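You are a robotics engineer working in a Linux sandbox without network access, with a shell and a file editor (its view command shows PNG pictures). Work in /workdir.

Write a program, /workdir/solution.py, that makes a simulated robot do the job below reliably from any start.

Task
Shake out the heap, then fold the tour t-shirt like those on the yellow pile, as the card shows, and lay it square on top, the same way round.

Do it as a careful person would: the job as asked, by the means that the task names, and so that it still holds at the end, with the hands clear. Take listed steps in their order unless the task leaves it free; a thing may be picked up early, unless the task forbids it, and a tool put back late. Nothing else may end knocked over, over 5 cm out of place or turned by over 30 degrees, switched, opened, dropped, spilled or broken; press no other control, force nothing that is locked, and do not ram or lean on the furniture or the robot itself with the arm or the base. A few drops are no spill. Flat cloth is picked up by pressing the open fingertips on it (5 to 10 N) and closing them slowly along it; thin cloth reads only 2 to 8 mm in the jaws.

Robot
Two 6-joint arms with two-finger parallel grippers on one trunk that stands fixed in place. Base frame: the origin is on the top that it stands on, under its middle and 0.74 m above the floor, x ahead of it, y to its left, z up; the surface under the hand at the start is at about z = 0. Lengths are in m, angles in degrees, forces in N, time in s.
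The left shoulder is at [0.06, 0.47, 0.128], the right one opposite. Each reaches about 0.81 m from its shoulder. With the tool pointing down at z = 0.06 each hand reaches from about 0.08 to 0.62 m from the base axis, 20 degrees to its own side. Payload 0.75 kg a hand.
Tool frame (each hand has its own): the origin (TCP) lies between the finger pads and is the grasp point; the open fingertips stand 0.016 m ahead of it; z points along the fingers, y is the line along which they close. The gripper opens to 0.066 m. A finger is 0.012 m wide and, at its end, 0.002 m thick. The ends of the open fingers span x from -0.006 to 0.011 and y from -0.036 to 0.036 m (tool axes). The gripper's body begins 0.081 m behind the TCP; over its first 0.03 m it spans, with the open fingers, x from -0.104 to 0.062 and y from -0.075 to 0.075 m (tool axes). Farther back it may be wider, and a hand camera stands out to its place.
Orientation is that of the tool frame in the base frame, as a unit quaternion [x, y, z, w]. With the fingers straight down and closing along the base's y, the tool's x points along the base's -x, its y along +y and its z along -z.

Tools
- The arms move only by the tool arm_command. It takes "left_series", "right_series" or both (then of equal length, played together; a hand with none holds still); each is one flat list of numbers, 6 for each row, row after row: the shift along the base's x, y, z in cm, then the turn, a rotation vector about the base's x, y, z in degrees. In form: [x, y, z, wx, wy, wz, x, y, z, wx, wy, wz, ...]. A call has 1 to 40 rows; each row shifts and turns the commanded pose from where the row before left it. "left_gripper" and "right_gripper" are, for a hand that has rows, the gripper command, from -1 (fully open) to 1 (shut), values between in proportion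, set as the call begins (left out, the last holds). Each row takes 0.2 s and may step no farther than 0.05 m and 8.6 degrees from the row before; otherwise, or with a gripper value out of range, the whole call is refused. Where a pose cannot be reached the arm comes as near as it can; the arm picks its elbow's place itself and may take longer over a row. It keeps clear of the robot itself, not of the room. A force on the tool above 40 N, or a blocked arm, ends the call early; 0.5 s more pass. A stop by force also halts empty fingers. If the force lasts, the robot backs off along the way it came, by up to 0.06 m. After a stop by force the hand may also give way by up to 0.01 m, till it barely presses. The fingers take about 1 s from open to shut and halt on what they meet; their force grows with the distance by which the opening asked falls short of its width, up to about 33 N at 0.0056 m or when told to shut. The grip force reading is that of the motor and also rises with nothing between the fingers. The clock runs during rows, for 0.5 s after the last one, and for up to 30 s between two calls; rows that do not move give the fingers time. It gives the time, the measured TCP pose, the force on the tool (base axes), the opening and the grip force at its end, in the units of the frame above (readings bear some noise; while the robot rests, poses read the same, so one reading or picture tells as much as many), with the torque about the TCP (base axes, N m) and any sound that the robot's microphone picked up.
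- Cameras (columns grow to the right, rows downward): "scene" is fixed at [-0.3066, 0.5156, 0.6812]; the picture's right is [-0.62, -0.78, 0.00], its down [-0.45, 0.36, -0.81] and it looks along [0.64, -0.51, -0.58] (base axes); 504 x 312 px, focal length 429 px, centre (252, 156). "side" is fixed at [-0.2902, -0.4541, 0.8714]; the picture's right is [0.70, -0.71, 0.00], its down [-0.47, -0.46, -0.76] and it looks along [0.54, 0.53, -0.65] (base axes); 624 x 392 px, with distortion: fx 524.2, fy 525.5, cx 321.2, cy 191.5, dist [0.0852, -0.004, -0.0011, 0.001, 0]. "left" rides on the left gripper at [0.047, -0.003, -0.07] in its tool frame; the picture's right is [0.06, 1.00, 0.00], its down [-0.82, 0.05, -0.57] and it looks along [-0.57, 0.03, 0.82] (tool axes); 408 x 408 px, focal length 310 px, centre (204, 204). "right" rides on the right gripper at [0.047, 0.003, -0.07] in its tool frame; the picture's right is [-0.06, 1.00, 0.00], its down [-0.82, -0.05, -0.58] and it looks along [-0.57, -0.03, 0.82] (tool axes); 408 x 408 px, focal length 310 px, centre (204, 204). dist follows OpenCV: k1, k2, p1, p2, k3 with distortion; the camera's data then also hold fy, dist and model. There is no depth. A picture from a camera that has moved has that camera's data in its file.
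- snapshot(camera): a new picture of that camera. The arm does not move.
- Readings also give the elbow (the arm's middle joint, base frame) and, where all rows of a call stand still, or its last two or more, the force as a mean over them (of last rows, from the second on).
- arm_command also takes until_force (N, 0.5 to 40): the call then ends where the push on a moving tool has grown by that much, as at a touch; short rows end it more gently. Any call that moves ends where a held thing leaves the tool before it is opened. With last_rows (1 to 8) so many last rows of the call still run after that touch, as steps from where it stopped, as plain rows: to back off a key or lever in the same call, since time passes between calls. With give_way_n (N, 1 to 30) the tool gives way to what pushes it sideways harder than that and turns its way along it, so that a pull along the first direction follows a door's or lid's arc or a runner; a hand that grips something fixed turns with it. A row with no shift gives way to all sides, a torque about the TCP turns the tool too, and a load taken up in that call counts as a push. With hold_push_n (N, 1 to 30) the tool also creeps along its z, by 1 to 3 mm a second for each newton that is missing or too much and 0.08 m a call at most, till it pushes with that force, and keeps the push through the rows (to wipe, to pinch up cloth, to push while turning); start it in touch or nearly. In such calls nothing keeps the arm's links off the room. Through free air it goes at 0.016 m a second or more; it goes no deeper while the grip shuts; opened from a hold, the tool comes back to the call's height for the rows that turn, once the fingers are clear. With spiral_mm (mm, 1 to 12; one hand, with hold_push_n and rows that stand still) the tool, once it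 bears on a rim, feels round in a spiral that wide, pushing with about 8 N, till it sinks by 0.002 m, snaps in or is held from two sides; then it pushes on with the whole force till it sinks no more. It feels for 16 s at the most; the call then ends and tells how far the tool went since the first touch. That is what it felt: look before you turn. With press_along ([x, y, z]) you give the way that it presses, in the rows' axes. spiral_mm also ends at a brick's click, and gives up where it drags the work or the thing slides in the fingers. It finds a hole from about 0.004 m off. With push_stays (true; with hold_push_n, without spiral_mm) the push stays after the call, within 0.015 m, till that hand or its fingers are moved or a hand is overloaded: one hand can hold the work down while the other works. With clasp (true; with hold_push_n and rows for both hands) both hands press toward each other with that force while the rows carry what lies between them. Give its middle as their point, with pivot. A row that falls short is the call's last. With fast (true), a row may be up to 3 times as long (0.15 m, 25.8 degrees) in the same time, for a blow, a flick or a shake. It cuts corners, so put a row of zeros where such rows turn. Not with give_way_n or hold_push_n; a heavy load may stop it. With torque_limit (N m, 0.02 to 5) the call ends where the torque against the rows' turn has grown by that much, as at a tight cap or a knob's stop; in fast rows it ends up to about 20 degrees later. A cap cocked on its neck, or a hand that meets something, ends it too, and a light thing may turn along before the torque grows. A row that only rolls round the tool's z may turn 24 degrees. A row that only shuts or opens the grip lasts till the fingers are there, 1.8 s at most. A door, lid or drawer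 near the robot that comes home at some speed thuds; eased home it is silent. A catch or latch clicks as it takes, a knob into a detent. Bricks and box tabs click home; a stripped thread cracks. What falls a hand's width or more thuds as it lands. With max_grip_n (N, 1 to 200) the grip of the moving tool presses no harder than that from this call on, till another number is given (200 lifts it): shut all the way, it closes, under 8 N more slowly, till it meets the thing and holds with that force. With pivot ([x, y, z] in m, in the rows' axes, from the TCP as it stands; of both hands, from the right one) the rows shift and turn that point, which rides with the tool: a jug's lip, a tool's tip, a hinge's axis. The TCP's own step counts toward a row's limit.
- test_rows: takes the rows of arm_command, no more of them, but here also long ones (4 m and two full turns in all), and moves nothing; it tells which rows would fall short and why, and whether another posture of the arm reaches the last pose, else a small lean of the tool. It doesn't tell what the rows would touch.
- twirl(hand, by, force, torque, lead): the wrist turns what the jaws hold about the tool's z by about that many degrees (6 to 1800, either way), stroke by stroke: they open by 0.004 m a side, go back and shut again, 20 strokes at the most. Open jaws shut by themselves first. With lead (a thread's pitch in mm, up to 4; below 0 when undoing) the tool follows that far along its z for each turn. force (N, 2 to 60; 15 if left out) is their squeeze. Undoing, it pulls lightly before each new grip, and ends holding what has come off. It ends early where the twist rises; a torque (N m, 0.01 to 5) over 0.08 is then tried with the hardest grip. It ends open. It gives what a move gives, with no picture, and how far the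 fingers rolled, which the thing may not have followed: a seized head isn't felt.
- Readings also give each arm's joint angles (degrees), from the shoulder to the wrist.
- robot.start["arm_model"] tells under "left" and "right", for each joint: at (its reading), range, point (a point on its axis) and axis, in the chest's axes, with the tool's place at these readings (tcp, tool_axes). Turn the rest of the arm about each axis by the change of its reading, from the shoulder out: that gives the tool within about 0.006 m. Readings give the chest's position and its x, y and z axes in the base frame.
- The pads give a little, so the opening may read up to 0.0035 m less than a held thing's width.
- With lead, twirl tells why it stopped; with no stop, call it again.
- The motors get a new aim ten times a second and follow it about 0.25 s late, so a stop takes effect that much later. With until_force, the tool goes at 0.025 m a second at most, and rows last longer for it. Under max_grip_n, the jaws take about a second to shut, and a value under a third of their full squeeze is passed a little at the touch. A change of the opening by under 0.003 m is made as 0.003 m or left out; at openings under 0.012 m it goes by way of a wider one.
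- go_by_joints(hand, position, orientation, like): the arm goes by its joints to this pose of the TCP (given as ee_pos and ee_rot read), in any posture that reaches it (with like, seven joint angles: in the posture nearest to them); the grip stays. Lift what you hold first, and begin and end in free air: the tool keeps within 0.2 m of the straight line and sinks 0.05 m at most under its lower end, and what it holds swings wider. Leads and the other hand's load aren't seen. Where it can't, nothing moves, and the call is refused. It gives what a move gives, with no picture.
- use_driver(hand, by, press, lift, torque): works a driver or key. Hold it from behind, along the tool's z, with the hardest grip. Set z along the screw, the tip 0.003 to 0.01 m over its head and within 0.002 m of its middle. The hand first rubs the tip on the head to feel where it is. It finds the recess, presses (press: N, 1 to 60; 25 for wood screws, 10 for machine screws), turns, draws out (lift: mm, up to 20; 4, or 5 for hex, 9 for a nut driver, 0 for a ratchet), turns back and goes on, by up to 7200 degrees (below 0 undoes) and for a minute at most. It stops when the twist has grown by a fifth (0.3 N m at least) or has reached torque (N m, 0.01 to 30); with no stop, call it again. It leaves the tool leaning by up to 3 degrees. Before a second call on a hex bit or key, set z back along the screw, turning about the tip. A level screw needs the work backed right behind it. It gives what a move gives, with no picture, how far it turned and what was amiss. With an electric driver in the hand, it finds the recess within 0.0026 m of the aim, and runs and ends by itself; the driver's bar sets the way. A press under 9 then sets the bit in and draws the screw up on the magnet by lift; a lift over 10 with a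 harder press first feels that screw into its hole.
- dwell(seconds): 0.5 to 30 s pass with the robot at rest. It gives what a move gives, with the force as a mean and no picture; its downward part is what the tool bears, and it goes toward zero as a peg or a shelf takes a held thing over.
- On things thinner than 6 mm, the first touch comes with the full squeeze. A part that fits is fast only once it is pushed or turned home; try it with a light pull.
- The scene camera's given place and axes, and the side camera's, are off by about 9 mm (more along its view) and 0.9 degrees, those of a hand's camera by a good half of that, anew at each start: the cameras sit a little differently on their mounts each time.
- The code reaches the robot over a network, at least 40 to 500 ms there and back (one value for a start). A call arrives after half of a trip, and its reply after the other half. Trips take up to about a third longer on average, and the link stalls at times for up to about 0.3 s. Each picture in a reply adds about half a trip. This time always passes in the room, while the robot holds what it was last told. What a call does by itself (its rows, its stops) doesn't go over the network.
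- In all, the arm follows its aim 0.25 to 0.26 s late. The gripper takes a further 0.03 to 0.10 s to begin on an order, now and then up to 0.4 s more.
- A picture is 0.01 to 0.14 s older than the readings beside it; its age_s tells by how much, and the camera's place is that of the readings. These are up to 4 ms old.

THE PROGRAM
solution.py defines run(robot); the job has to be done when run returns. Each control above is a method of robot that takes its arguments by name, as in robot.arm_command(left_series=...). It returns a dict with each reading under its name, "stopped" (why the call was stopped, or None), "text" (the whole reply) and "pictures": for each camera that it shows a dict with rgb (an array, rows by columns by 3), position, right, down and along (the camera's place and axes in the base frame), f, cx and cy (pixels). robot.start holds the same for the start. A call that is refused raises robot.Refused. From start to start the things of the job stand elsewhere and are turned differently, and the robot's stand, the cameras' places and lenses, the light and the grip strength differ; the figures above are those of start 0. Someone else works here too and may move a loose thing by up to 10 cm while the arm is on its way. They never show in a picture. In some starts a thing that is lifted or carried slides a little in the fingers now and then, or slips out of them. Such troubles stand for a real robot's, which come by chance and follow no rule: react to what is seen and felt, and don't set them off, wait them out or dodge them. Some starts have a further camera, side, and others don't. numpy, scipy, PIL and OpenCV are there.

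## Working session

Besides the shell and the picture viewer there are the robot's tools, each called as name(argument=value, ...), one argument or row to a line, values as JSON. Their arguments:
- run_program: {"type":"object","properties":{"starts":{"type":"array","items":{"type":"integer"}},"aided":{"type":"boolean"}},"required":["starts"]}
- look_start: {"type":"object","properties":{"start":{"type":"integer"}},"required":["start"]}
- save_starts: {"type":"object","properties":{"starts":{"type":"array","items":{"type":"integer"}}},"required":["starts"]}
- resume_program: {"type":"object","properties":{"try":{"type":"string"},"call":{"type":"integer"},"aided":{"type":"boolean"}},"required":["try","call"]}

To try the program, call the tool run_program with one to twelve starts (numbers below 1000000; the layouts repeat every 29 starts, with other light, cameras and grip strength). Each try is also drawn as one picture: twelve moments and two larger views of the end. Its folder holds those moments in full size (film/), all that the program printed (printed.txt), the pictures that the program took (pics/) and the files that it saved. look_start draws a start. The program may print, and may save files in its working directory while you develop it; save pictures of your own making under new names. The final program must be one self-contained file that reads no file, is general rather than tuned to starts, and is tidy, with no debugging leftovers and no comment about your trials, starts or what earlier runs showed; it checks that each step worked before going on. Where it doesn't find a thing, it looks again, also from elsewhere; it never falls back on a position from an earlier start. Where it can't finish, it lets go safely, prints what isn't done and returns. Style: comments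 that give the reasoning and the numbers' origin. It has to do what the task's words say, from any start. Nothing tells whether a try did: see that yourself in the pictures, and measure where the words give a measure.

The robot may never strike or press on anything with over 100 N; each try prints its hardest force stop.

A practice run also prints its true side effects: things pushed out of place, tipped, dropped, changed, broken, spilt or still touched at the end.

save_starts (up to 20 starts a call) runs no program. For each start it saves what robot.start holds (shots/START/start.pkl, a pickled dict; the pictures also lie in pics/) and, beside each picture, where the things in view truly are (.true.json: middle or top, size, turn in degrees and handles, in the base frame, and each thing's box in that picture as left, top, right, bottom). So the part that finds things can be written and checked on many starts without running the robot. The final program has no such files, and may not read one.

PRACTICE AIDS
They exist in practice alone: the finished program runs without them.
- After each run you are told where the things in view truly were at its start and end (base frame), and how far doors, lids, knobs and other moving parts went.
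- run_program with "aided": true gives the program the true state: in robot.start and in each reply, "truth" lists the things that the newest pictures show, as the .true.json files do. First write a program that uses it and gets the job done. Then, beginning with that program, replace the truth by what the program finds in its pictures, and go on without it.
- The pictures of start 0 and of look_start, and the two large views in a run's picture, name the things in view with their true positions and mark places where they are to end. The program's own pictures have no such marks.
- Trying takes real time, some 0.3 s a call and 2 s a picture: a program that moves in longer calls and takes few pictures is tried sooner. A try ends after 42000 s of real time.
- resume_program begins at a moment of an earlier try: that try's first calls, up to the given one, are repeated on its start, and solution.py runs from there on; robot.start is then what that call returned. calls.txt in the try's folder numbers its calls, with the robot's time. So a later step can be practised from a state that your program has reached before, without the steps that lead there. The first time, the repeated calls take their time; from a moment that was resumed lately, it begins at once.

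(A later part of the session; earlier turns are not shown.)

```bash
cd /workdir; cat src/40_see.py src/30_arms.py
```

```text
# ------------------------------------------------------------------ seeing

GRID = map_xy(np.indices(MAP_SHAPE)[::-1].transpose(1, 2, 0))     # table coordinates of all map cells
NORMAL_WEIGHT = 0.015     # when outlines are compared, 10 degrees between them count as 2.6 mm


def yellowness(rgb):
    """Log of green over blue, which shade leaves alone: grey 0, wood near 0.4, the shirts over 0.7."""
    soft = blur(rgb, 0.7) + 6
    return np.log(soft[..., 1] / soft[..., 2])


def polygon(corners):
    mask = np.zeros(MAP_SHAPE, np.uint8)
    cv2.fillPoly(mask, [np.round(map_cell(corners) * 16).astype(np.int32)], 1, shift=4)
    return mask > 0


def patches(mask):
    """The connected parts of a mask with their holes filled, largest first."""
    outlines = cv2.findContours(mask.astype(np.uint8), cv2.RETR_EXTERNAL, cv2.CHAIN_APPROX_NONE)[0]
    return [cv2.drawContours(np.zeros(mask.shape, np.uint8), [c], 0, 1, -1) > 0
            for c in sorted(outlines, key=cv2.contourArea, reverse=True)[:6] if cv2.contourArea(c) > 12]


def area(mask):
    return mask.sum() * CELL**2


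def distance_to(mask):
    return cv2.distanceTransform((~mask).astype(np.uint8), cv2.DIST_L2, 5) * CELL


def sample(image, xy):
    """A map's values at table points."""
    cells = np.clip(np.round(map_cell(xy)).astype(int), 0, np.subtract(MAP_SHAPE[::-1], 1))
    return image[cells[..., 1], cells[..., 0]]


class Eyes:
    """Takes pictures and tells cloth from wood in them."""

    def __init__(self, arms):
        self.arms = arms
        self.fixed = [n for n in arms.robot.start["pictures"] if n not in HANDS]
        self.wood = {}

    def snap(self, *names):
        shots = [Picture(n, self.arms.robot.snapshot(camera=n)["pictures"][n]) for n in names]
        return [self.arms.calibration.correct(p) for p in shots]

    def learn_wood(self, pictures):
        """Each camera has its own colour cast: take the commonest tint within the arms' reach."""
        near = length(GRID - (0.3, 0.0)) < 0.33
        for name in {p.name for p in pictures}:
            tints = np.concatenate([p.on_map(yellowness(p.rgb))[near] for p in pictures if p.name == name])
            counts, edges = np.histogram(tints, np.arange(0.24, 0.6, 0.02))
            self.wood[name] = edges[counts.argmax()] + 0.01

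    def excess(self, picture):
        return yellowness(picture.rgb) - self.wood[picture.name]

    def top(self, pictures, z=0.003):
        return Top([(p, self.excess(p)) for p in pictures], z)

    def prints(self, picture, z):
        """Pixels of the round prints in a picture: holes in the yellow that are 8 cm across."""
        outlines, nesting = cv2.findContours((self.excess(picture) > 0.1).astype(np.uint8),
                                             cv2.RETR_CCOMP, cv2.CHAIN_APPROX_NONE)
        found = []
        for k, outline in enumerate(outlines):
            if nesting[0, k, 3] >= 0 and len(outline) > 30:
                rim = picture.on_plane(outline[:, 0], UP * z)[:, :2].astype(np.float32)
                centre, radius = cv2.minEnclosingCircle(rim)
                if 0.03 < radius < 0.055 and cv2.contourArea(rim) > 0.65 * np.pi * radius**2:
                    moments = cv2.moments(rim)
                    found.append(picture.project(at((moments["m10"], moments["m01"]), 0) / moments["m00"] + UP * z))
        return found


class Top:
    """The table from above, put together from pictures as if all in them lay at the height z."""

    def __init__(self, views, z):
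        total, tint = np.full(MAP_SHAPE, 1e-6, np.float32), np.zeros(MAP_SHAPE, np.float32)
        self.rgb = np.zeros(MAP_SHAPE + (3,), np.float32)
        self.bare = np.zeros(MAP_SHAPE, bool)
        for picture, excess in views:
            # Robot, card and print are greyer than wood; their blurred rims would pass for wood.
            clear = picture.on_map(shrink(excess > -0.11, 3).astype(np.float32), z) > 0.99
            here = picture.on_map(excess, z)
            self.bare |= clear & (here < 0.1)
            # The steepest view counts by far the most, as it shifts raised cloth the least.
            weight = clear * np.exp(-5 * length(GRID - picture.pos[:2]) / picture.pos[2]).astype(np.float32)
            total += weight
            tint += weight * here
            self.rgb += weight[..., None] * picture.on_map(picture.rgb, z)
        self.seen = total > 2e-6
        self.rgb /= total[..., None]
        self.bare = grow(shrink(self.bare, 1), 1)
        self.yellow = (tint / total > 0.19) & ~self.bare     # halfway between wood and cloth

    def cloth_at(self, xy):
        for mask in patches(self.yellow):
            if sample(mask, xy):
                return Patch(mask, self)
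        raise Trouble("no cloth is seen round the print")


class Patch:
    """A piece of cloth seen from above: its mask, and its outline with the outward normals."""

    def __init__(self, mask, top):
        self.mask, self.top = mask, top
        found = cv2.findContours(mask.astype(np.uint8), cv2.RETR_EXTERNAL, cv2.CHAIN_APPROX_NONE)[0]
        cells = max(found, key=len)[:, 0]
        self.outline = map_xy(cells)
        normals = unit(sample(np.dstack(np.gradient(blur(mask, 2))), self.outline))
        # Where something hides the cloth, the mask's outline is not the cloth's edge.
        true = sample(grow(top.bare, 3), self.outline)
        self.edge, self.normals = (self.outline + normals * CELL / 2)[true], normals[true]
        self.points = GRID[mask]
        self.centre = self.points.mean(axis=0)
        self.search = cKDTree(np.c_[self.edge, NORMAL_WEIGHT * self.normals])

    def tip_toward(self, direction, near=None, within=np.inf):
        """The point that sticks out farthest in a direction, of those near a place."""
        points = self.outline if near is None else self.outline[length(self.outline - near) < within]
        return points[np.argmax(points @ direction)] if len(points) else None

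    def farthest_from(self, xy):
        return self.outline[np.argmax(length(self.outline - xy))]

    def nearest_to(self, xy):
        return self.outline[np.argmin(length(self.outline - xy))]

    def outward_at(self, tip):
        """The heading in which a corner points."""
        near = length(self.points - tip)
        return heading(tip - self.points[near < near.min() + 0.05].mean(axis=0))

    def squareness(self, tip):
        """1 for a square corner, less for a bunched or a blunt one; its rounded tip makes 90 degrees look like 98."""
        ring = np.array([toward(a) for a in range(0, 360, 4)])
        angles = np.array([4 * sample(self.mask, tip + r * ring).sum() for r in (0.025, 0.05)])
        return (np.minimum(angles, 98) / np.maximum(angles, 98)).min()


class Lie:
    """How a flat thing lies: its origin and the heading of its v axis; u runs to the right of v."""

    def __init__(self, origin, way):
        self.origin, self.way = np.asarray(origin, float), way
        self.axes = rz(way - 90)[:2, :2]

    def place(self, uv):
        return self.origin + np.asarray(uv) @ self.axes.T

    def local(self, xy):
        return (np.asarray(xy) - self.origin) @ self.axes


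class Outline:
    """Points of a flat thing's edge with their outward normals, in its own axes."""

    def __init__(self, points, normals):
        self.points, self.normals = np.array(points), np.array(normals)

    def misses(self, lie, patch):
        """For each point of the outline, how far the nearest edge point is, and which it is."""
        return patch.search.query(np.c_[lie.place(self.points), NORMAL_WEIGHT * self.normals @ lie.axes.T])

    def agreement(self, lie, patch):
        """For each point of the outline, from 0 to 1 how well the patch's edge follows it."""
        return np.exp(-(self.misses(lie, patch)[0] / 0.008)**2)

    def refined(self, lie, patch, tolerances=(0.02, 0.014, 0.01, 0.01, 0.008, 0.008)):
        """The lie, moved step by step onto the parts of the edge that are near."""
        for tolerance in tolerances:
            miss, nearest = self.misses(lie, patch)
            weight = np.exp(-(miss / tolerance)**2)
            slopes = np.c_[self.normals, (self.points[:, ::-1] * (-1, 1) * self.normals).sum(axis=1)]
            off = ((lie.local(patch.edge[nearest]) - self.points) * self.normals).sum(axis=1)
            step = np.linalg.solve(slopes.T * weight @ slopes + np.diag([1, 1, 0.02]), slopes.T * weight @ off)
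            lie = Lie(lie.place(step[:2]), lie.way + np.degrees(step[2]))
        return lie


class Shape(Outline):
    """A symmetric outline, given by the corners of its right half from the bottom up."""
    SPACING = 0.005

    def __init__(self, half):
        self.corners = np.vstack([half, np.array(half)[::-1] * (-1, 1)])
        points, normals, telling = [], [], []
        for a, b in zip(self.corners, np.roll(self.corners, -1, axis=0)):
            n = max(round(length(b - a) / self.SPACING), 1)
            points += [a + (b - a) * (k + 0.5) / n for k in range(n)]
            normals += [unit((b - a)[::-1] * (1, -1))] * n
            telling += [min(np.sqrt(20 / n), 1)] * n      # any fold could pass for a long straight side
        super().__init__(points, normals)
        self.telling = np.array(telling)

    def matched(self, lie, patch, weights=1.0):
        """The length of outline that the patch's edge follows."""
        return (weights * self.agreement(lie, patch)).sum() * self.SPACING

    def likeness(self, lie, patch):
        """What speaks for a lie, less what speaks against it: a part folded over stays inside the outline."""
        outside = distance_to(polygon(lie.place(self.corners)))[patch.mask]
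        return self.matched(lie, patch, self.telling) - 15 * area(outside > 0.012) - 1.5 * outside.max()

    def fitted(self, patch, ways):
        """The lie, of about these headings, that matches most of the edge.

        Each edge point votes for where the shape's middle would be if it were
        a point of the shape with the same normal.
        """
        middle, found = self.points.mean(axis=0), []
        points, normals = patch.edge[::3], patch.normals[::3]
        bins = np.arange(-0.24, 0.241, 0.008)
        for way in ways:
            axes = Lie((0, 0), way).axes
            i, j = np.nonzero(normals @ axes @ self.normals.T > 0.97)
            votes = points[i] - (self.points[j] - middle) @ axes.T - patch.centre
            counts = blur(np.histogram2d(*votes.T, bins=(bins, bins), weights=self.telling[j])[0], 0.7)
            peak = bins[list(np.unravel_index(counts.argmax(), counts.shape))] + 0.004
            found.append((counts.max(), Lie(patch.centre + peak - axes @ middle, way)))
        best = [self.refined(lie, patch) for _, lie in sorted(found, key=lambda f: -f[0])[:30]]
        return max(best, key=lambda lie: self.likeness(lie, patch))


class Oblong:
    """A folded shirt seen from above, measured along its own middle line; its origin is its lower end."""

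    def __init__(self, patch, way):
        self.patch, self.lie = patch, Lie(patch.centre, way)
        for _ in range(3):
            u, v = self.lie.local(patch.points).T
            low, high = np.percentile(v, (0.3, 99.7))
            self.length = high - low + CELL
            # The ends are left out: the corners of hem and shoulders are rounded or slant.
            self.stations = np.linspace(0.1, 0.9, 9) * (self.length - 0.04) + 0.02
            sides = np.array([np.percentile(u[abs(v - low - s) < 0.008], (0, 100)) for s in self.stations])
            slope, middle = np.polyfit(self.stations, sides.mean(axis=1), 1)
            self.lie = Lie(self.lie.place((middle, low - CELL / 2)), self.lie.way - np.degrees(np.arctan(slope)))
        self.widths = sides[:, 1] - sides[:, 0] + CELL

    def ends_at(self, across):
        """Where the cloth begins and ends along a line that lies so far from the middle line."""
        u, v = self.lie.local(self.patch.points).T
        near = abs(u - across)
        return np.percentile(v[near < near.min() + 0.008], (0, 100)) + (-CELL / 2, CELL / 2)
# -------------------------------------------------------------------- room

class Room:
    """What the arms have to keep clear of: card, pile, table, the cameras' post and each other."""
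    MARGIN, APART = 0.012, 0.02     # from things, and between the arms, of which both may stray
    # Balls (x, y, z, radius in tool axes) that fill the gripper's extents as described.
    GRIPPER = np.array([[0, -0.053, -0.098, 0.022], [0, 0.053, -0.098, 0.022], [0.037, 0, -0.1, 0.025],
                        [-0.078, 0, -0.103, 0.027], [-0.04, 0, -0.108, 0.03], [0, 0, -0.115, 0.037],
                        [0, 0, -0.16, 0.037], [0, -0.035, -0.045, 0.016], [0, 0.035, -0.045, 0.016]])
    # Radii below and above 8 cm; those of an arm's foot take in the margin that the robot keeps from it.
    POST, ARM_FOOT = (0.05, 0.025), (0.118, 0.092)
    # Small steps of a pose that count alike: leaning is preferred to leaving the place.
    STEPS = np.diag([0.0005, 0.0005, 0, 1, 1, 0])[[0, 1, 3, 4]]

    def __init__(self, solid=((9.0, 9.0, 0.0),)):
        self.solid = cKDTree(solid)

    def balls(self, hand, pose):
        axes = axes_of(hand, pose)
        elbow, wrist = links(hand, joints(hand, pose[:3], axes))[:2]
        return (np.vstack([pose[:3] + self.GRIPPER[:, :3] @ axes.T, np.linspace(wrist, elbow, 10)]),
                np.r_[self.GRIPPER[:, 3], np.full(10, 0.035)])

    def gap(self, poses):
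        """The least clearance of one or both arms; the fingertips themselves may touch."""
        balls = {h: self.balls(h, p) for h, p in poses.items()}
        gaps = []
        for hand, (points, radii) in balls.items():
            xy, z = points[:, :2], points[:, 2]
            post = length(xy) - np.where(z < 0.08, *self.POST)
            foot = np.where(z < 0.19, length(xy - SHOULDER[hand][:2]) - np.where(z < 0.08, *self.ARM_FOOT), 1)
            gaps.append((np.min([post, foot, z, self.solid.query(points)[0]], axis=0) - radii).min())
        return min(*gaps, self.between(*balls.values()))

    @staticmethod
    def between(first, second=None):
        return (length(first[0][:, None] - second[0]) - first[1][:, None] - second[1]).min() if second else np.inf

    def cleared(self, poses, movable):
        """The poses, with those of the movable hands leaned and shifted till they are in reach and clear."""
        poses = {h: eased(h, p) if h in movable else p for h, p in poses.items()}
        for _ in range(12):
            gap = self.gap(poses)
            if gap > self.MARGIN - 0.002:
                break
            gains = np.array([[self.gap({**poses, h: eased(h, poses[h] + s)}) - gap for s in self.STEPS]
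                              for h in movable])
            if not gains.any():
                break
            steps = gains * min((self.MARGIN - gap) / (gains**2).sum(), 8 / abs(gains).max())
            poses.update({h: eased(h, poses[h] + s @ self.STEPS) for h, s in zip(movable, steps)})
        return poses


# -------------------------------------------------------------------- arms

ROW = 0.2                           # seconds
PLAIN_ROW, FAST_ROW = (0.049, 8.4), (0.147, 25.0)     # a little under the limits of a row
BRISK, CALM = 0.45, 0.24            # speeds in m/s


class Arms:
    """Both arms, with the poses that they were last sent to, all in true (calibrated) terms."""

    def __init__(self, robot):
        self.robot, self.reply = robot, robot.start
        self.calibration = Calibration(set(robot.start["pictures"]) | set(HANDS))
        self.room = Room()
        self.opening = {h: robot.start[h + "_width"] for h in HANDS}
        self.aim, self.pose, self.adrift, self.stopped = {}, {}, set(), None
        self.take_readings(HANDS)

    def take_readings(self, hands):
        """After a stop the robot aims at where its hands are, and so must the next rows."""
        for hand in hands:
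            self.aim[hand] = (np.array(self.reply[hand + "_ee_pos"], float),
                              Rotation.from_quat(self.reply[hand + "_ee_rot"]).as_matrix())
        self.update_poses()

    def update_poses(self):
        self.pose = {h: pose_of(h, *self.calibration.true_tool(h, *self.aim[h])) for h in HANDS}

    def width(self, hand):
        return self.reply[hand + "_width"]

    def sag(self, hand):
        """How far a hand hangs under its aim: up to 2.5 cm when its arm is stretched out."""
        return self.aim[hand][0][2] - self.reply[hand + "_ee_pos"][2]

    def holds(self, hand):
        """Empty shut jaws read 0, and cloth in them 2 mm or more."""
        return self.opening[hand] == 0 and self.width(hand) > 0.0007

    def move(self):
        return Move(self)

    def go(self, poses, openings=None):
        """Move through free air; after a stop, once more by a higher way."""
        if self.move().to(poses).run(openings):
            self.move().by(UP * 0.1, poses).to(poses).run()

    def rows_for(self, paths, hands):
        """The aims that make the hands follow their paths, the rows between these, and whether they are fast."""
        aims = {h: [self.aim[h]] + [self.calibration.reading_for(h, p[:3], axes_of(h, p)) for p in paths[h][1:]]
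                for h in hands}
        rows = np.array([[np.r_[b[0] - a[0], turn_vector(b[1] @ a[1].T)] for a, b in zip(aim, aim[1:])]
                         for aim in aims.values()])
        steps = np.stack([length(rows[..., :3]), length(rows[..., 3:])], axis=-1).max(axis=0)
        parts = np.maximum(np.ceil((steps / FAST_ROW).max(axis=1)), 1).astype(int)
        rows = np.repeat(rows / parts[:, None], parts, axis=1) * [100, 100, 100, 1, 1, 1]
        calls = [{h + "_series": r[first:first + 40].ravel().round(4).tolist() for h, r in zip(hands, rows)}
                 for first in range(0, rows.shape[1], 40)]
        return aims, calls, bool((steps > PLAIN_ROW).any())

    def in_reach(self, paths, hands):
        """Whether the robot itself finds that it can follow the paths."""
        return "fall short" not in self.robot.test_rows(**self.rows_for(paths, hands)[1][0])["text"]

    def play(self, paths, openings):
        """Run one row for each pose of the paths; returns why the robot stopped, if it did."""
        hands = [h for h in HANDS if h in openings or np.ptp(paths[h], axis=0).any()] or HANDS
        aims, calls, fast = self.rows_for(paths, hands)
        options = {h + "_gripper": 1 - 2 * w / FULL_OPENING for h, w in openings.items()}
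        if fast:
            options["fast"] = True
        for series in calls:
            self.reply = self.robot.arm_command(**series, **options)
            self.opening.update(openings)
            # A row that falls short ends the call for both hands, just as a stop does.
            self.stopped = self.reply["stopped"] or ("out of reach" in self.reply["text"] and "a hand fell short")
            if self.stopped:
                self.adrift.update(hands)
                self.take_readings(hands)
                return self.stopped
        for hand in hands:
            self.aim[hand], self.pose[hand] = aims[hand][-1], paths[hand][-1]
            if hand in self.adrift and self.pose[hand][2] > 0.1:
                self.anchor(hand)
        return None

    def anchor(self, hand):
        """A stop shifts all later rows by what the hand lagged; a move by joints sets the aim right again."""
        pos, axes = self.aim[hand]
        try:
            self.reply = self.robot.go_by_joints(
                hand=hand, position=pos.tolist(), orientation=Rotation.from_matrix(axes).as_quat().tolist(),
                like=np.insert(joints(hand, pos, axes) * SENSE[hand], 2, 0).tolist())
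            self.adrift.discard(hand)
        except self.robot.Refused:
            self.take_readings([hand])


class Move:
    """Legs of a movement of both hands, gathered so that they run without a halt between them."""

    def __init__(self, arms):
        self.arms = arms
        self.paths = {h: [arms.pose[h]] for h in HANDS}
        self.last = dict(arms.pose)

    def to(self, goals, speed=BRISK, rows=None):
        """A straight leg to a pose, or to a point with the fingers as they are, for each hand named."""
        room, named = self.arms.room, list(goals)
        self.last.update({h: np.r_[g, self.last[h][len(g):]] for h, g in goals.items()})
        first = {h: path[-1] for h, path in self.paths.items()}
        final = room.cleared({**first, **{h: self.last[h] for h in named}}, named)
        steps = {h: final[h] - first[h] for h in HANDS}
        if rows is None:
            rows = max(int(np.ceil(max(length(s[:3]) / (speed * ROW), length(s[3:]) / 21, 0.1)))
                       for s in steps.values())
        for k in range(1, rows + 1):
            poses = room.cleared({h: first[h] + steps[h] * k / rows for h in HANDS}, named)
            for hand in HANDS:
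                self.paths[hand].append(poses[hand])
        return self

    def straight(self, goals, rows):
        """A leg to poses that are known to be in reach and clear, which are kept to exactly."""
        for hand, path in self.paths.items():
            path += list(np.linspace(path[-1], goals.get(hand, path[-1]), rows + 1)[1:])
        self.last.update(goals)
        return self

    def by(self, shift, hands=HANDS, speed=BRISK, rows=None):
        return self.to({h: self.last[h][:3] + shift for h in hands}, speed, rows)

    def wait(self, seconds):
        for path in self.paths.values():
            path += [path[-1]] * round(seconds / ROW)
        return self

    def in_reach(self):
        return self.arms.in_reach(self.paths, HANDS)

    def run(self, openings=None):
        return self.arms.play(self.paths, openings or {})


def fingertips(axes, opening):
    """The corners of both fingers' ends, from the TCP."""
    return np.array([[x, y * opening / 2, TIP] for x in (-0.004, 0.008) for y in (-1, 1)]) @ axes.T


def touching(hand, point, axes, opening):
    """The pose with the middle between the fingertips over a point and the lowest of them at its height."""
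    tips = fingertips(axes, opening)
    return pose_of(hand, point - at(tips.mean(axis=0), tips[:, 2].min()), axes)


def raised(pose, height):
    return pose + [0, 0, height, 0, 0, 0]


def viewing(hand, point, target, roll):
    """The pose at point, near the roll given, that shows the target just clear of the fingertips."""
    offset, camera = MOUNT[hand]
    axes = axes_of(hand, place(point, roll=roll))
    for _ in range(3):
        sight = unit(target - point - axes @ offset)
        axes = turn(np.degrees(np.cross(axes @ camera @ unit((0, -0.2, 1)), sight))) @ axes
    pose = pose_of(hand, point, axes)
    pose[5] = roll
    return pose
```

```bash
cd /workdir; cat dev/goG.py dev/logged.py; cat dev/r38.py dev/r3.py dev/r5.py
```

```text
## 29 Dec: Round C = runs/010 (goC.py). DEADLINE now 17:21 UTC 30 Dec
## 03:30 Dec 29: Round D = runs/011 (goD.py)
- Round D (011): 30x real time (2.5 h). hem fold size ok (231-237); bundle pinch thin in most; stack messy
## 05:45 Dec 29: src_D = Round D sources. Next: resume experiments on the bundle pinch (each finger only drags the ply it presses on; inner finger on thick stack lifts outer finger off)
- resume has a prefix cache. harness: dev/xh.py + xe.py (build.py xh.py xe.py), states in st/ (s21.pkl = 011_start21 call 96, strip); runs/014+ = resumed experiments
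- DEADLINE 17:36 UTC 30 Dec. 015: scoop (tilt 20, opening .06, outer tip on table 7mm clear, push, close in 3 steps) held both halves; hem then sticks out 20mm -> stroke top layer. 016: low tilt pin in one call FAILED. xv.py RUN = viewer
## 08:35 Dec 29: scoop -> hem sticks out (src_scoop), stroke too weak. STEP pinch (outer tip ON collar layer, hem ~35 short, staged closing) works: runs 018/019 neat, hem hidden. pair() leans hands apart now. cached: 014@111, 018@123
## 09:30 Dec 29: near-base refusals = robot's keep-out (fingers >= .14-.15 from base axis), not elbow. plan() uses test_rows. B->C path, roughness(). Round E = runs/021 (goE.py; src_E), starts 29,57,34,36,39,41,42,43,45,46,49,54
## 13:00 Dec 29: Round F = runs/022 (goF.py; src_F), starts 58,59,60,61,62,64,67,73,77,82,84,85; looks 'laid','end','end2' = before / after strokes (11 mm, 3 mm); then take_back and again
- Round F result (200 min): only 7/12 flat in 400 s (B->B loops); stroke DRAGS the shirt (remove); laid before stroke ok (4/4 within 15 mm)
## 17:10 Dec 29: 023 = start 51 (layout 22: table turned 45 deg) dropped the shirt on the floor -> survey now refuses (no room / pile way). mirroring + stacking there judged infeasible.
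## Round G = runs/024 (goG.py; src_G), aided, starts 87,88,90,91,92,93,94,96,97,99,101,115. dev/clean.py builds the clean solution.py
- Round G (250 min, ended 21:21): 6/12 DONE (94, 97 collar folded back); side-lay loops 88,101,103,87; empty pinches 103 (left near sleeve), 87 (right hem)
LANES={}
def mm(x): return (np.asarray(x)*1e3).round().astype(int).tolist()
def after(cls,name,fn,before=None):
    f=getattr(cls,name)
    def w(s,*a,**k):
        if before: before(s,*a)
        r=f(s,*a,**k)
        if fn: fn(s,r,*a)
        return r
    setattr(cls,name,w)
def watch(J,R):
    """notes and extra pictures"""
    H,A,E=J.hands,J.arms,J.eyes; pinch,let_go=H.pinch,H.let_go; J.stage='spread'; J.why=0; tr=lambda:R.truth.get('tour t-shirt')
    def stage(n): return lambda *a:setattr(J,'stage',n if isinstance(n,str) else n(*a))
    def pinch2(spots):
        if J.why: R.note('say',J.why); J.why=0
        R.note('spots',spots={h:vars(s) for h,s in spots.items()})
        try: pinch(spots)
        finally: R.note('pinch',w={h:A.width(h) for h in spots},pose=dict(A.pose))
        if J.stage in('hem','stack','mend'): E.snap(*spots)
    def let_go2(hs=HANDS,sweep=None):
        if any(A.holds(h) for h in HANDS):
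            R.note('release',w={h:A.width(h) for h in HANDS},pose=dict(A.pose))
            if J.stage in('hem','stack','mend'): E.snap(*HANDS,*E.fixed)
        let_go(hs,sweep)
    H.pinch,H.let_go=pinch2,let_go2
    def looked(s,r,*a):
        if J.fresh:
            if J.stage!='spread': E.snap(*E.fixed)
            R.note('look',J.stage,truth=tr())
    after(Job,'overview',looked,lambda s,*a:setattr(J,'fresh',J.last_look[0] is not A.reply))
    after(Job,'look_past_right_hand',lambda *a:R.note('look','keep',truth=tr()))
    after(Calibration,'fit',lambda s,r,*a:setattr(J,'fit',r))
    def surveyed(*a):
        p=J.table.pile; R.note('cal',fit=J.fit,errors=A.calibration.errors,wood=E.wood)
        R.note('pile',origin=p.lie.origin,way=p.lie.way,size=(p.width,p.length,p.height),label=p.label,layout=(J.table.layout.origin,J.table.layout.way),truth=dict(R.truth),space=J.table.space.astype(np.float16))
    after(Job,'survey',surveyed)
    after(Job,'print_near',lambda s,r,*a:R.note('label',label=r[1],n=len(r[0])))
    after(Job,'check_pile',lambda s,r:R.note('say','pile%d'%r))
    after(Spread,'__init__',lambda s,*a:R.note('spread',matched=s.matched,rec=s.recognised,up=s.face_up,lie=(s.lie.origin,s.lie.way),area=area(s.patch.mask),showing=s.showing,flat=s.roughness()<1,rough=s.roughness()))
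    after(Oblong,'__init__',lambda s,*a:(R.note('lie',lie=(s.lie.origin,s.lie.way),size=s.length,widths=s.widths),R.note('say','O%d%s'%(s.length*1e3,mm(s.widths[::4])))))
    for k in('by_a_side','by_a_sleeve','by_a_tip','take_back'): after(Spreader,k,None,lambda *a,k=k:setattr(J,'why',k[5:]))
    after(Spreader,'trail',lambda s,r,*a:(R.note('look','trail',truth=tr(),held=s.laid[0]),R.note('say','%d'%(1e3*length(r.inner-s.laid[0])))))
    after(Folder,'fold_side',stage(lambda s,r,g,side:'side%d'%side))
    after(Folder,'strip',stage('hem'))
    after(Folder,'collar_found',lambda s,r,st,g:(R.note('look','drag',truth=tr(),pose=dict(A.pose),collar=r,guess=g.origin),R.note('say','c%s'%mm(g.local(r)))))
    after(Stacker,'lift',None,stage('stack'))
    after(Spreader,'lay_by_ends',None,lambda s:R.note('say','ENDS'))
    cs=cuff_faces_right
    def cs2(patch,frame):
        u,v=frame.local(patch.points).T; reach=np.array([np.max(-u[abs(v-s)<.004],initial=0) for s in np.arange(-.23,.201,.005)]); st=(reach[10:]-reach[:-10])*(np.maximum(reach[10:],reach[:-10])>.21)
        r=cs(patch,frame); R.note('say','%s%d/%d'%('A' if r else 'B',st.max()*1e3,st.min()*1e3)); return r
    globals()['cuff_faces_right']=cs2
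    after(Arms,'in_reach',lambda s,r,*a:r or R.note('say','nr'))
    J.hung=0
    def hung(*a):
        if J.hung: J.hung=0; E.snap(*E.fixed); R.note('look','hang',truth=tr(),pose=dict(A.pose),w={h:A.width(h) for h in HANDS})
    after(Stacker,'lay',None,lambda *a:setattr(J,'hung',1)); after(Hands,'check',hung)
    f=Stacker.misses
    def measured(s):
        try:
            r=f(s); R.note('say','off%s th%d out%s'%(mm(r[0]),r[1]*1e3,mm(r[2]))); return r
        finally:
            E.snap(*E.fixed); R.note('look','laid',truth=tr(),all=dict(R.truth)); t=tr()
            if t: R.note('say','top%d'%(1e3*(t['top_z']-J.table.pile.height)))
    Stacker.misses=measured
def job(R):
    J=Job(R); watch(J,R); S,K=Spreader(J),Stacker(J)
    for n in range(8):
        try: attempt(J,S,K,n>0); R.note('say','DONE'); J.hands.put_down(); J.arms.go(PARK); return
        except TimeoutError as x: R.note('say','END '+str(x)); return
        except (Trouble,R.Refused,ValueError,IndexError,cv2.error) as x:
            import traceback
            R.note('trouble',text=str(x),tb=traceback.format_exc()); J.stage='spread'
def run(robot):
    import traceback
    cv2.setNumThreads(1)
    R=Logged(robot); R.until=time.time()+250*60; V=LANES.get(int(os.getcwd().split('start')[-1].split('_')[0]),{}); globals().update(V); R.note('variant',V=V)
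    try: job(R)
    except Exception: R.note('error',text=traceback.format_exc())
import os,pickle,time
class Logged:
    """Wraps the robot: every call goes to log.pkl (a stream of pickles)."""
    def __init__(s,robot,path='log.pkl'):
        s.r=robot; s.start=robot.start; s.Refused=robot.Refused; s.f=open(path,'wb'); s.truth={}; s.t=0; s.until=1e18; s.put('start',{},robot.start)
    def put(s,kind,args,r):
        s.t=r.get('time_s',s.t); r=dict(r)
        for t in r.get('truth') or []:
            k=t['name']
            if not(k.startswith('folded') and t['centre'][2]<.02): s.truth[k]=t
        r['pictures']={k:{**p,'rgb':cv2.imencode('.jpg',np.ascontiguousarray(p['rgb']),[1,98,cv2.IMWRITE_JPEG_SAMPLING_FACTOR,cv2.IMWRITE_JPEG_SAMPLING_FACTOR_444])[1]} for k,p in (r.get('pictures') or {}).items()}
        pickle.dump((kind,s.t,time.time(),args,r),s.f); s.f.flush()
    def note(s,*a,**k):
        pickle.dump(('note',s.t,time.time(),a,k),s.f); s.f.flush()
    def __getattr__(s,name):
        fn=getattr(s.r,name)
        def call(**k):
            if time.time()>s.until: raise TimeoutError('wall')
            r=fn(**k); s.put(name,k,r); return r
        return call
def read_log(path):
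    f=open(path,'rb'); o=[]
    while True:
        try: e=pickle.load(f)
        except Exception: return o
        if e[0]!='note':
            for p in e[4]['pictures'].values(): p['rgb']=cv2.imdecode(p['rgb'],1)
        o.append(e)
# all side lays: span at release, true material distance held, result
from r5 import *
rows=[]
for r in ('010','011','021','022'):
  for n in lanes(r):
    G=L(n,r); prev=None; rel=None; pin={}; kind=None; V={}
    for k,t,w,a,rep in G:
        if k!='note': continue
        if a[0]=='variant': V=rep['V']
        if a[0]=='pinch': pin.update({h:rep['pose'][h] for h in rep['w']})
        if a[0]=='release': rel=rep
        if a[0]=='look' and rep.get('truth') and 'own_corners' in rep['truth']:
            tr=rep['truth']
            if a[1]=='spread' and rel is not None and rel['w']['left']>0 and rel['w']['right']>0 and rel['w']['left']<.01 and len(pin)==2:
                tip=lambda h,p:(p[:3]+TIP*axes_of(h,p)[:,2])[:2]
                l,q=tip('left',rel['pose']['left']),tip('right',rel['pose']['right']); sp=length(l-q)
                if sp<.42 and l[0]>.45:
                    C=np.array(tr['own_corners'])[:,:2]; i=length(C-l).argmin(); j=length(C-q).argmin()
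                    if (i,j) in((2,1),(3,0)): rows.append((r,n,t,prev,sp,length(C[i]-C[j]),length(tip('left',pin['left'])-tip('right',pin['right'])),tr['lies_open'],V.get('SIDE_TILT',.07)))
            if a[1] in('spread','keep'): prev=(a[1],tr['lies_open']); rel=None if a[1]=='spread' else rel
for first in(1,0):
    print('first' if first else 'later')
    for r in ('010','011','021','022'):
        print(r,' '.join('%d/%d:%.0f%s'%(x[6]*1e3,x[4]*1e3,x[7]*100,'t' if x[8]<.07 else '') for x in rows if x[0]==r and (x[3][0]=='keep')==first))
pickle.dump(rows,open('/tmp/lays.pkl','wb'))
# r3.py round "[starts]" : fold stages with lies and spots
from rl import *
def tipsof(sp):
    if 'xy' in sp: d=toward(sp['closing'])*sp['opening']/2; return sp['xy']-d,sp['xy']+d
    if 'tips' in sp: return sp['tips']
    return sp['inner'],sp['inner']+toward(sp['outward'])*sp['opening']
def stages(n,r):
    G=L(n,r); C=Calibration(['left','right','scene','side']); out=[]; P=[]; sp=None
    for k,t,w,a,rep in G:
        if k=='note' and a[0]=='cal': C.errors=rep['errors']; wood=rep['wood']
        if k=='arm_command': P=[]
        if k=='snapshot': P.append(C.correct(Picture(a['camera'],rep['pictures'][a['camera']])))
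        if k=='note' and a[0]=='look': out.append(dict(stage=a[1],t=t,P=list(P),tr=rep.get('truth'),wood=wood))
        if k=='note' and a[0] in('spread','lie') and out: out[-1]['lie']=Lie(*rep['lie']); out[-1]['rep']=rep
        if k=='note' and a[0]=='spots' and out: out[-1].setdefault('spots',rep['spots']); sp=rep['spots']
        if k=='note' and a[0]=='pinch' and out and 'spots' in out[-1] and out[-1]['spots'] is sp and 'xy' not in list(sp.values())[0]:
            for h in sp:
                p=rep['pose'][h]; R=axes_of(h,p); c=p[:3]+R@[.002,0,TIP]; sp[h]['tips']=[(c+k*R[:,1]*sp[h]['opening']/2)[:2] for k in(-1,1)]
    return out
def draw(n,s,z=.005,k=1):
    T=Top([(p,yellowness(p.rgb)-s['wood'][p.name]) for p in s['P'] if p.name in HANDS],z); im=cv2.resize(T.rgb[...,::-1].clip(0,255).astype(np.uint8),None,fx=k,fy=k,interpolation=cv2.INTER_CUBIC); q=lambda p:tuple(((map_cell(p)+.5)*k-.5).round().astype(int).tolist())
    if 'lie' in s: cv2.line(im,q(s['lie'].place((-.1,0))),q(s['lie'].place((.1,0))),(255,255,255)); cv2.line(im,q(s['lie'].origin),q(s['lie'].place((0,.472 if s['stage']!='hem' else -.23))),(255,255,255))
    for sp in s.get('spots',{}).values(): a,b=tipsof(sp); cv2.line(im,q(a),q(b),(0,200,0),2)
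    if s['tr'] and 'own_corners' in s['tr']:
        for i,c in enumerate(s['tr']['own_corners']+[s['tr']['neck']]): cv2.circle(im,q(c),2,[(0,0,255),(255,0,255),(255,0,0),(255,255,0),(255,255,255)][i],-1)
    im=(im[70*k:400*k,90*k:470*k] if s['stage']!='end' else im[220*k:430*k,350*k:592*k]).copy(); cv2.putText(im,'%d %s t%.0f'%(n,s['stage'],s['t']),(3,14),0,.5,(255,255,255),1); return im
if __name__=='__main__':
    rows=[]
    for n in eval(sys.argv[2]):
        S=stages(n,sys.argv[1]); i=[j for j,s in enumerate(S) if s['stage']!='spread']
        if i: rows.append([draw(n,s,.045 if s['stage']=='end' else .005) for s in S[i[0]-1:][:6]])
    k=max(map(len,rows)); mont([i for r in rows for i in (r+[r[0]*0]*k)[:k]],'/workdir/view/a.jpg',k,min(330,int(2000/k*330/380)))
# r5.py round "[starts]" : results of side lays (raw top views)
from r3 import *
def topview(s,box=(.62,.53,-.06,-.17),res=.001,z=.004,marks=True):
    x1,y1,x0,y0=box; sh=(int((x1-x0)/res),int((y1-y0)/res)); G=np.stack(np.meshgrid(x1-res*np.arange(sh[0]),y1-res*np.arange(sh[1]),indexing='ij'),-1); tot=np.zeros(sh,np.float32)+1e-9; im=np.zeros(sh+(3,),np.float32)
    for p in s['P']:
        if p.name not in HANDS: continue
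        f=lambda a:p.onto(a,np.array([x1,y1,z]),(0,-res,0),(-res,0,0),sh); ex=yellowness(p.rgb)-s['wood'][p.name]
        w=(f(shrink(ex>-.11,3).astype(np.float32))>.99)+1e-4*(f(np.ones(ex.shape,np.float32))>.99); w=w*np.exp(-12*length(G-p.pos[:2])/p.pos[2])*1e6
        wood=np.median(p.rgb[abs(ex)<.04][:,0]) if (abs(ex)<.04).any() else 150
        im+=w[...,None]*f(p.rgb)*(165/wood); tot+=w
    im=(im/tot[...,None])[...,::-1].clip(0,255).astype(np.uint8).copy(); q=lambda p:(int(round((y1-p[1])/res)),int(round((x1-p[0])/res)))
    if marks and s['tr'] and 'own_corners' in s['tr']:
        for i,c in enumerate(s['tr']['own_corners']+[s['tr']['neck']]): cv2.circle(im,q(c),3,[(0,0,255),(255,0,255),(255,0,0),(255,255,0),(255,255,255)][i],-1)
    if marks:
        for sp in s.get('spots',{}).values(): a,b=tipsof(sp); cv2.line(im,q(a),q(b),(0,160,0),2)
    return im,q
if __name__=='__main__':
    ims=[]
    for n in eval(sys.argv[2]):
        for s in stages(n,sys.argv[1]):
            if s['stage']=='spread' and 'rep' in s and eval(sys.argv[3],{'o':s['tr']['lies_open'],'t':s['t']}):
                im,q=topview(s,res=.0015); cv2.putText(im,'%d t%.0f %.2f'%(n,s['t'],s['tr']['lies_open']),(3,18),0,.7,(255,255,255),2); ims.append(im)
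    print(len(ims)); c=int(sys.argv[4]); mont(ims,'/workdir/view/a.jpg',c,min(450,int(2000/c)))
```

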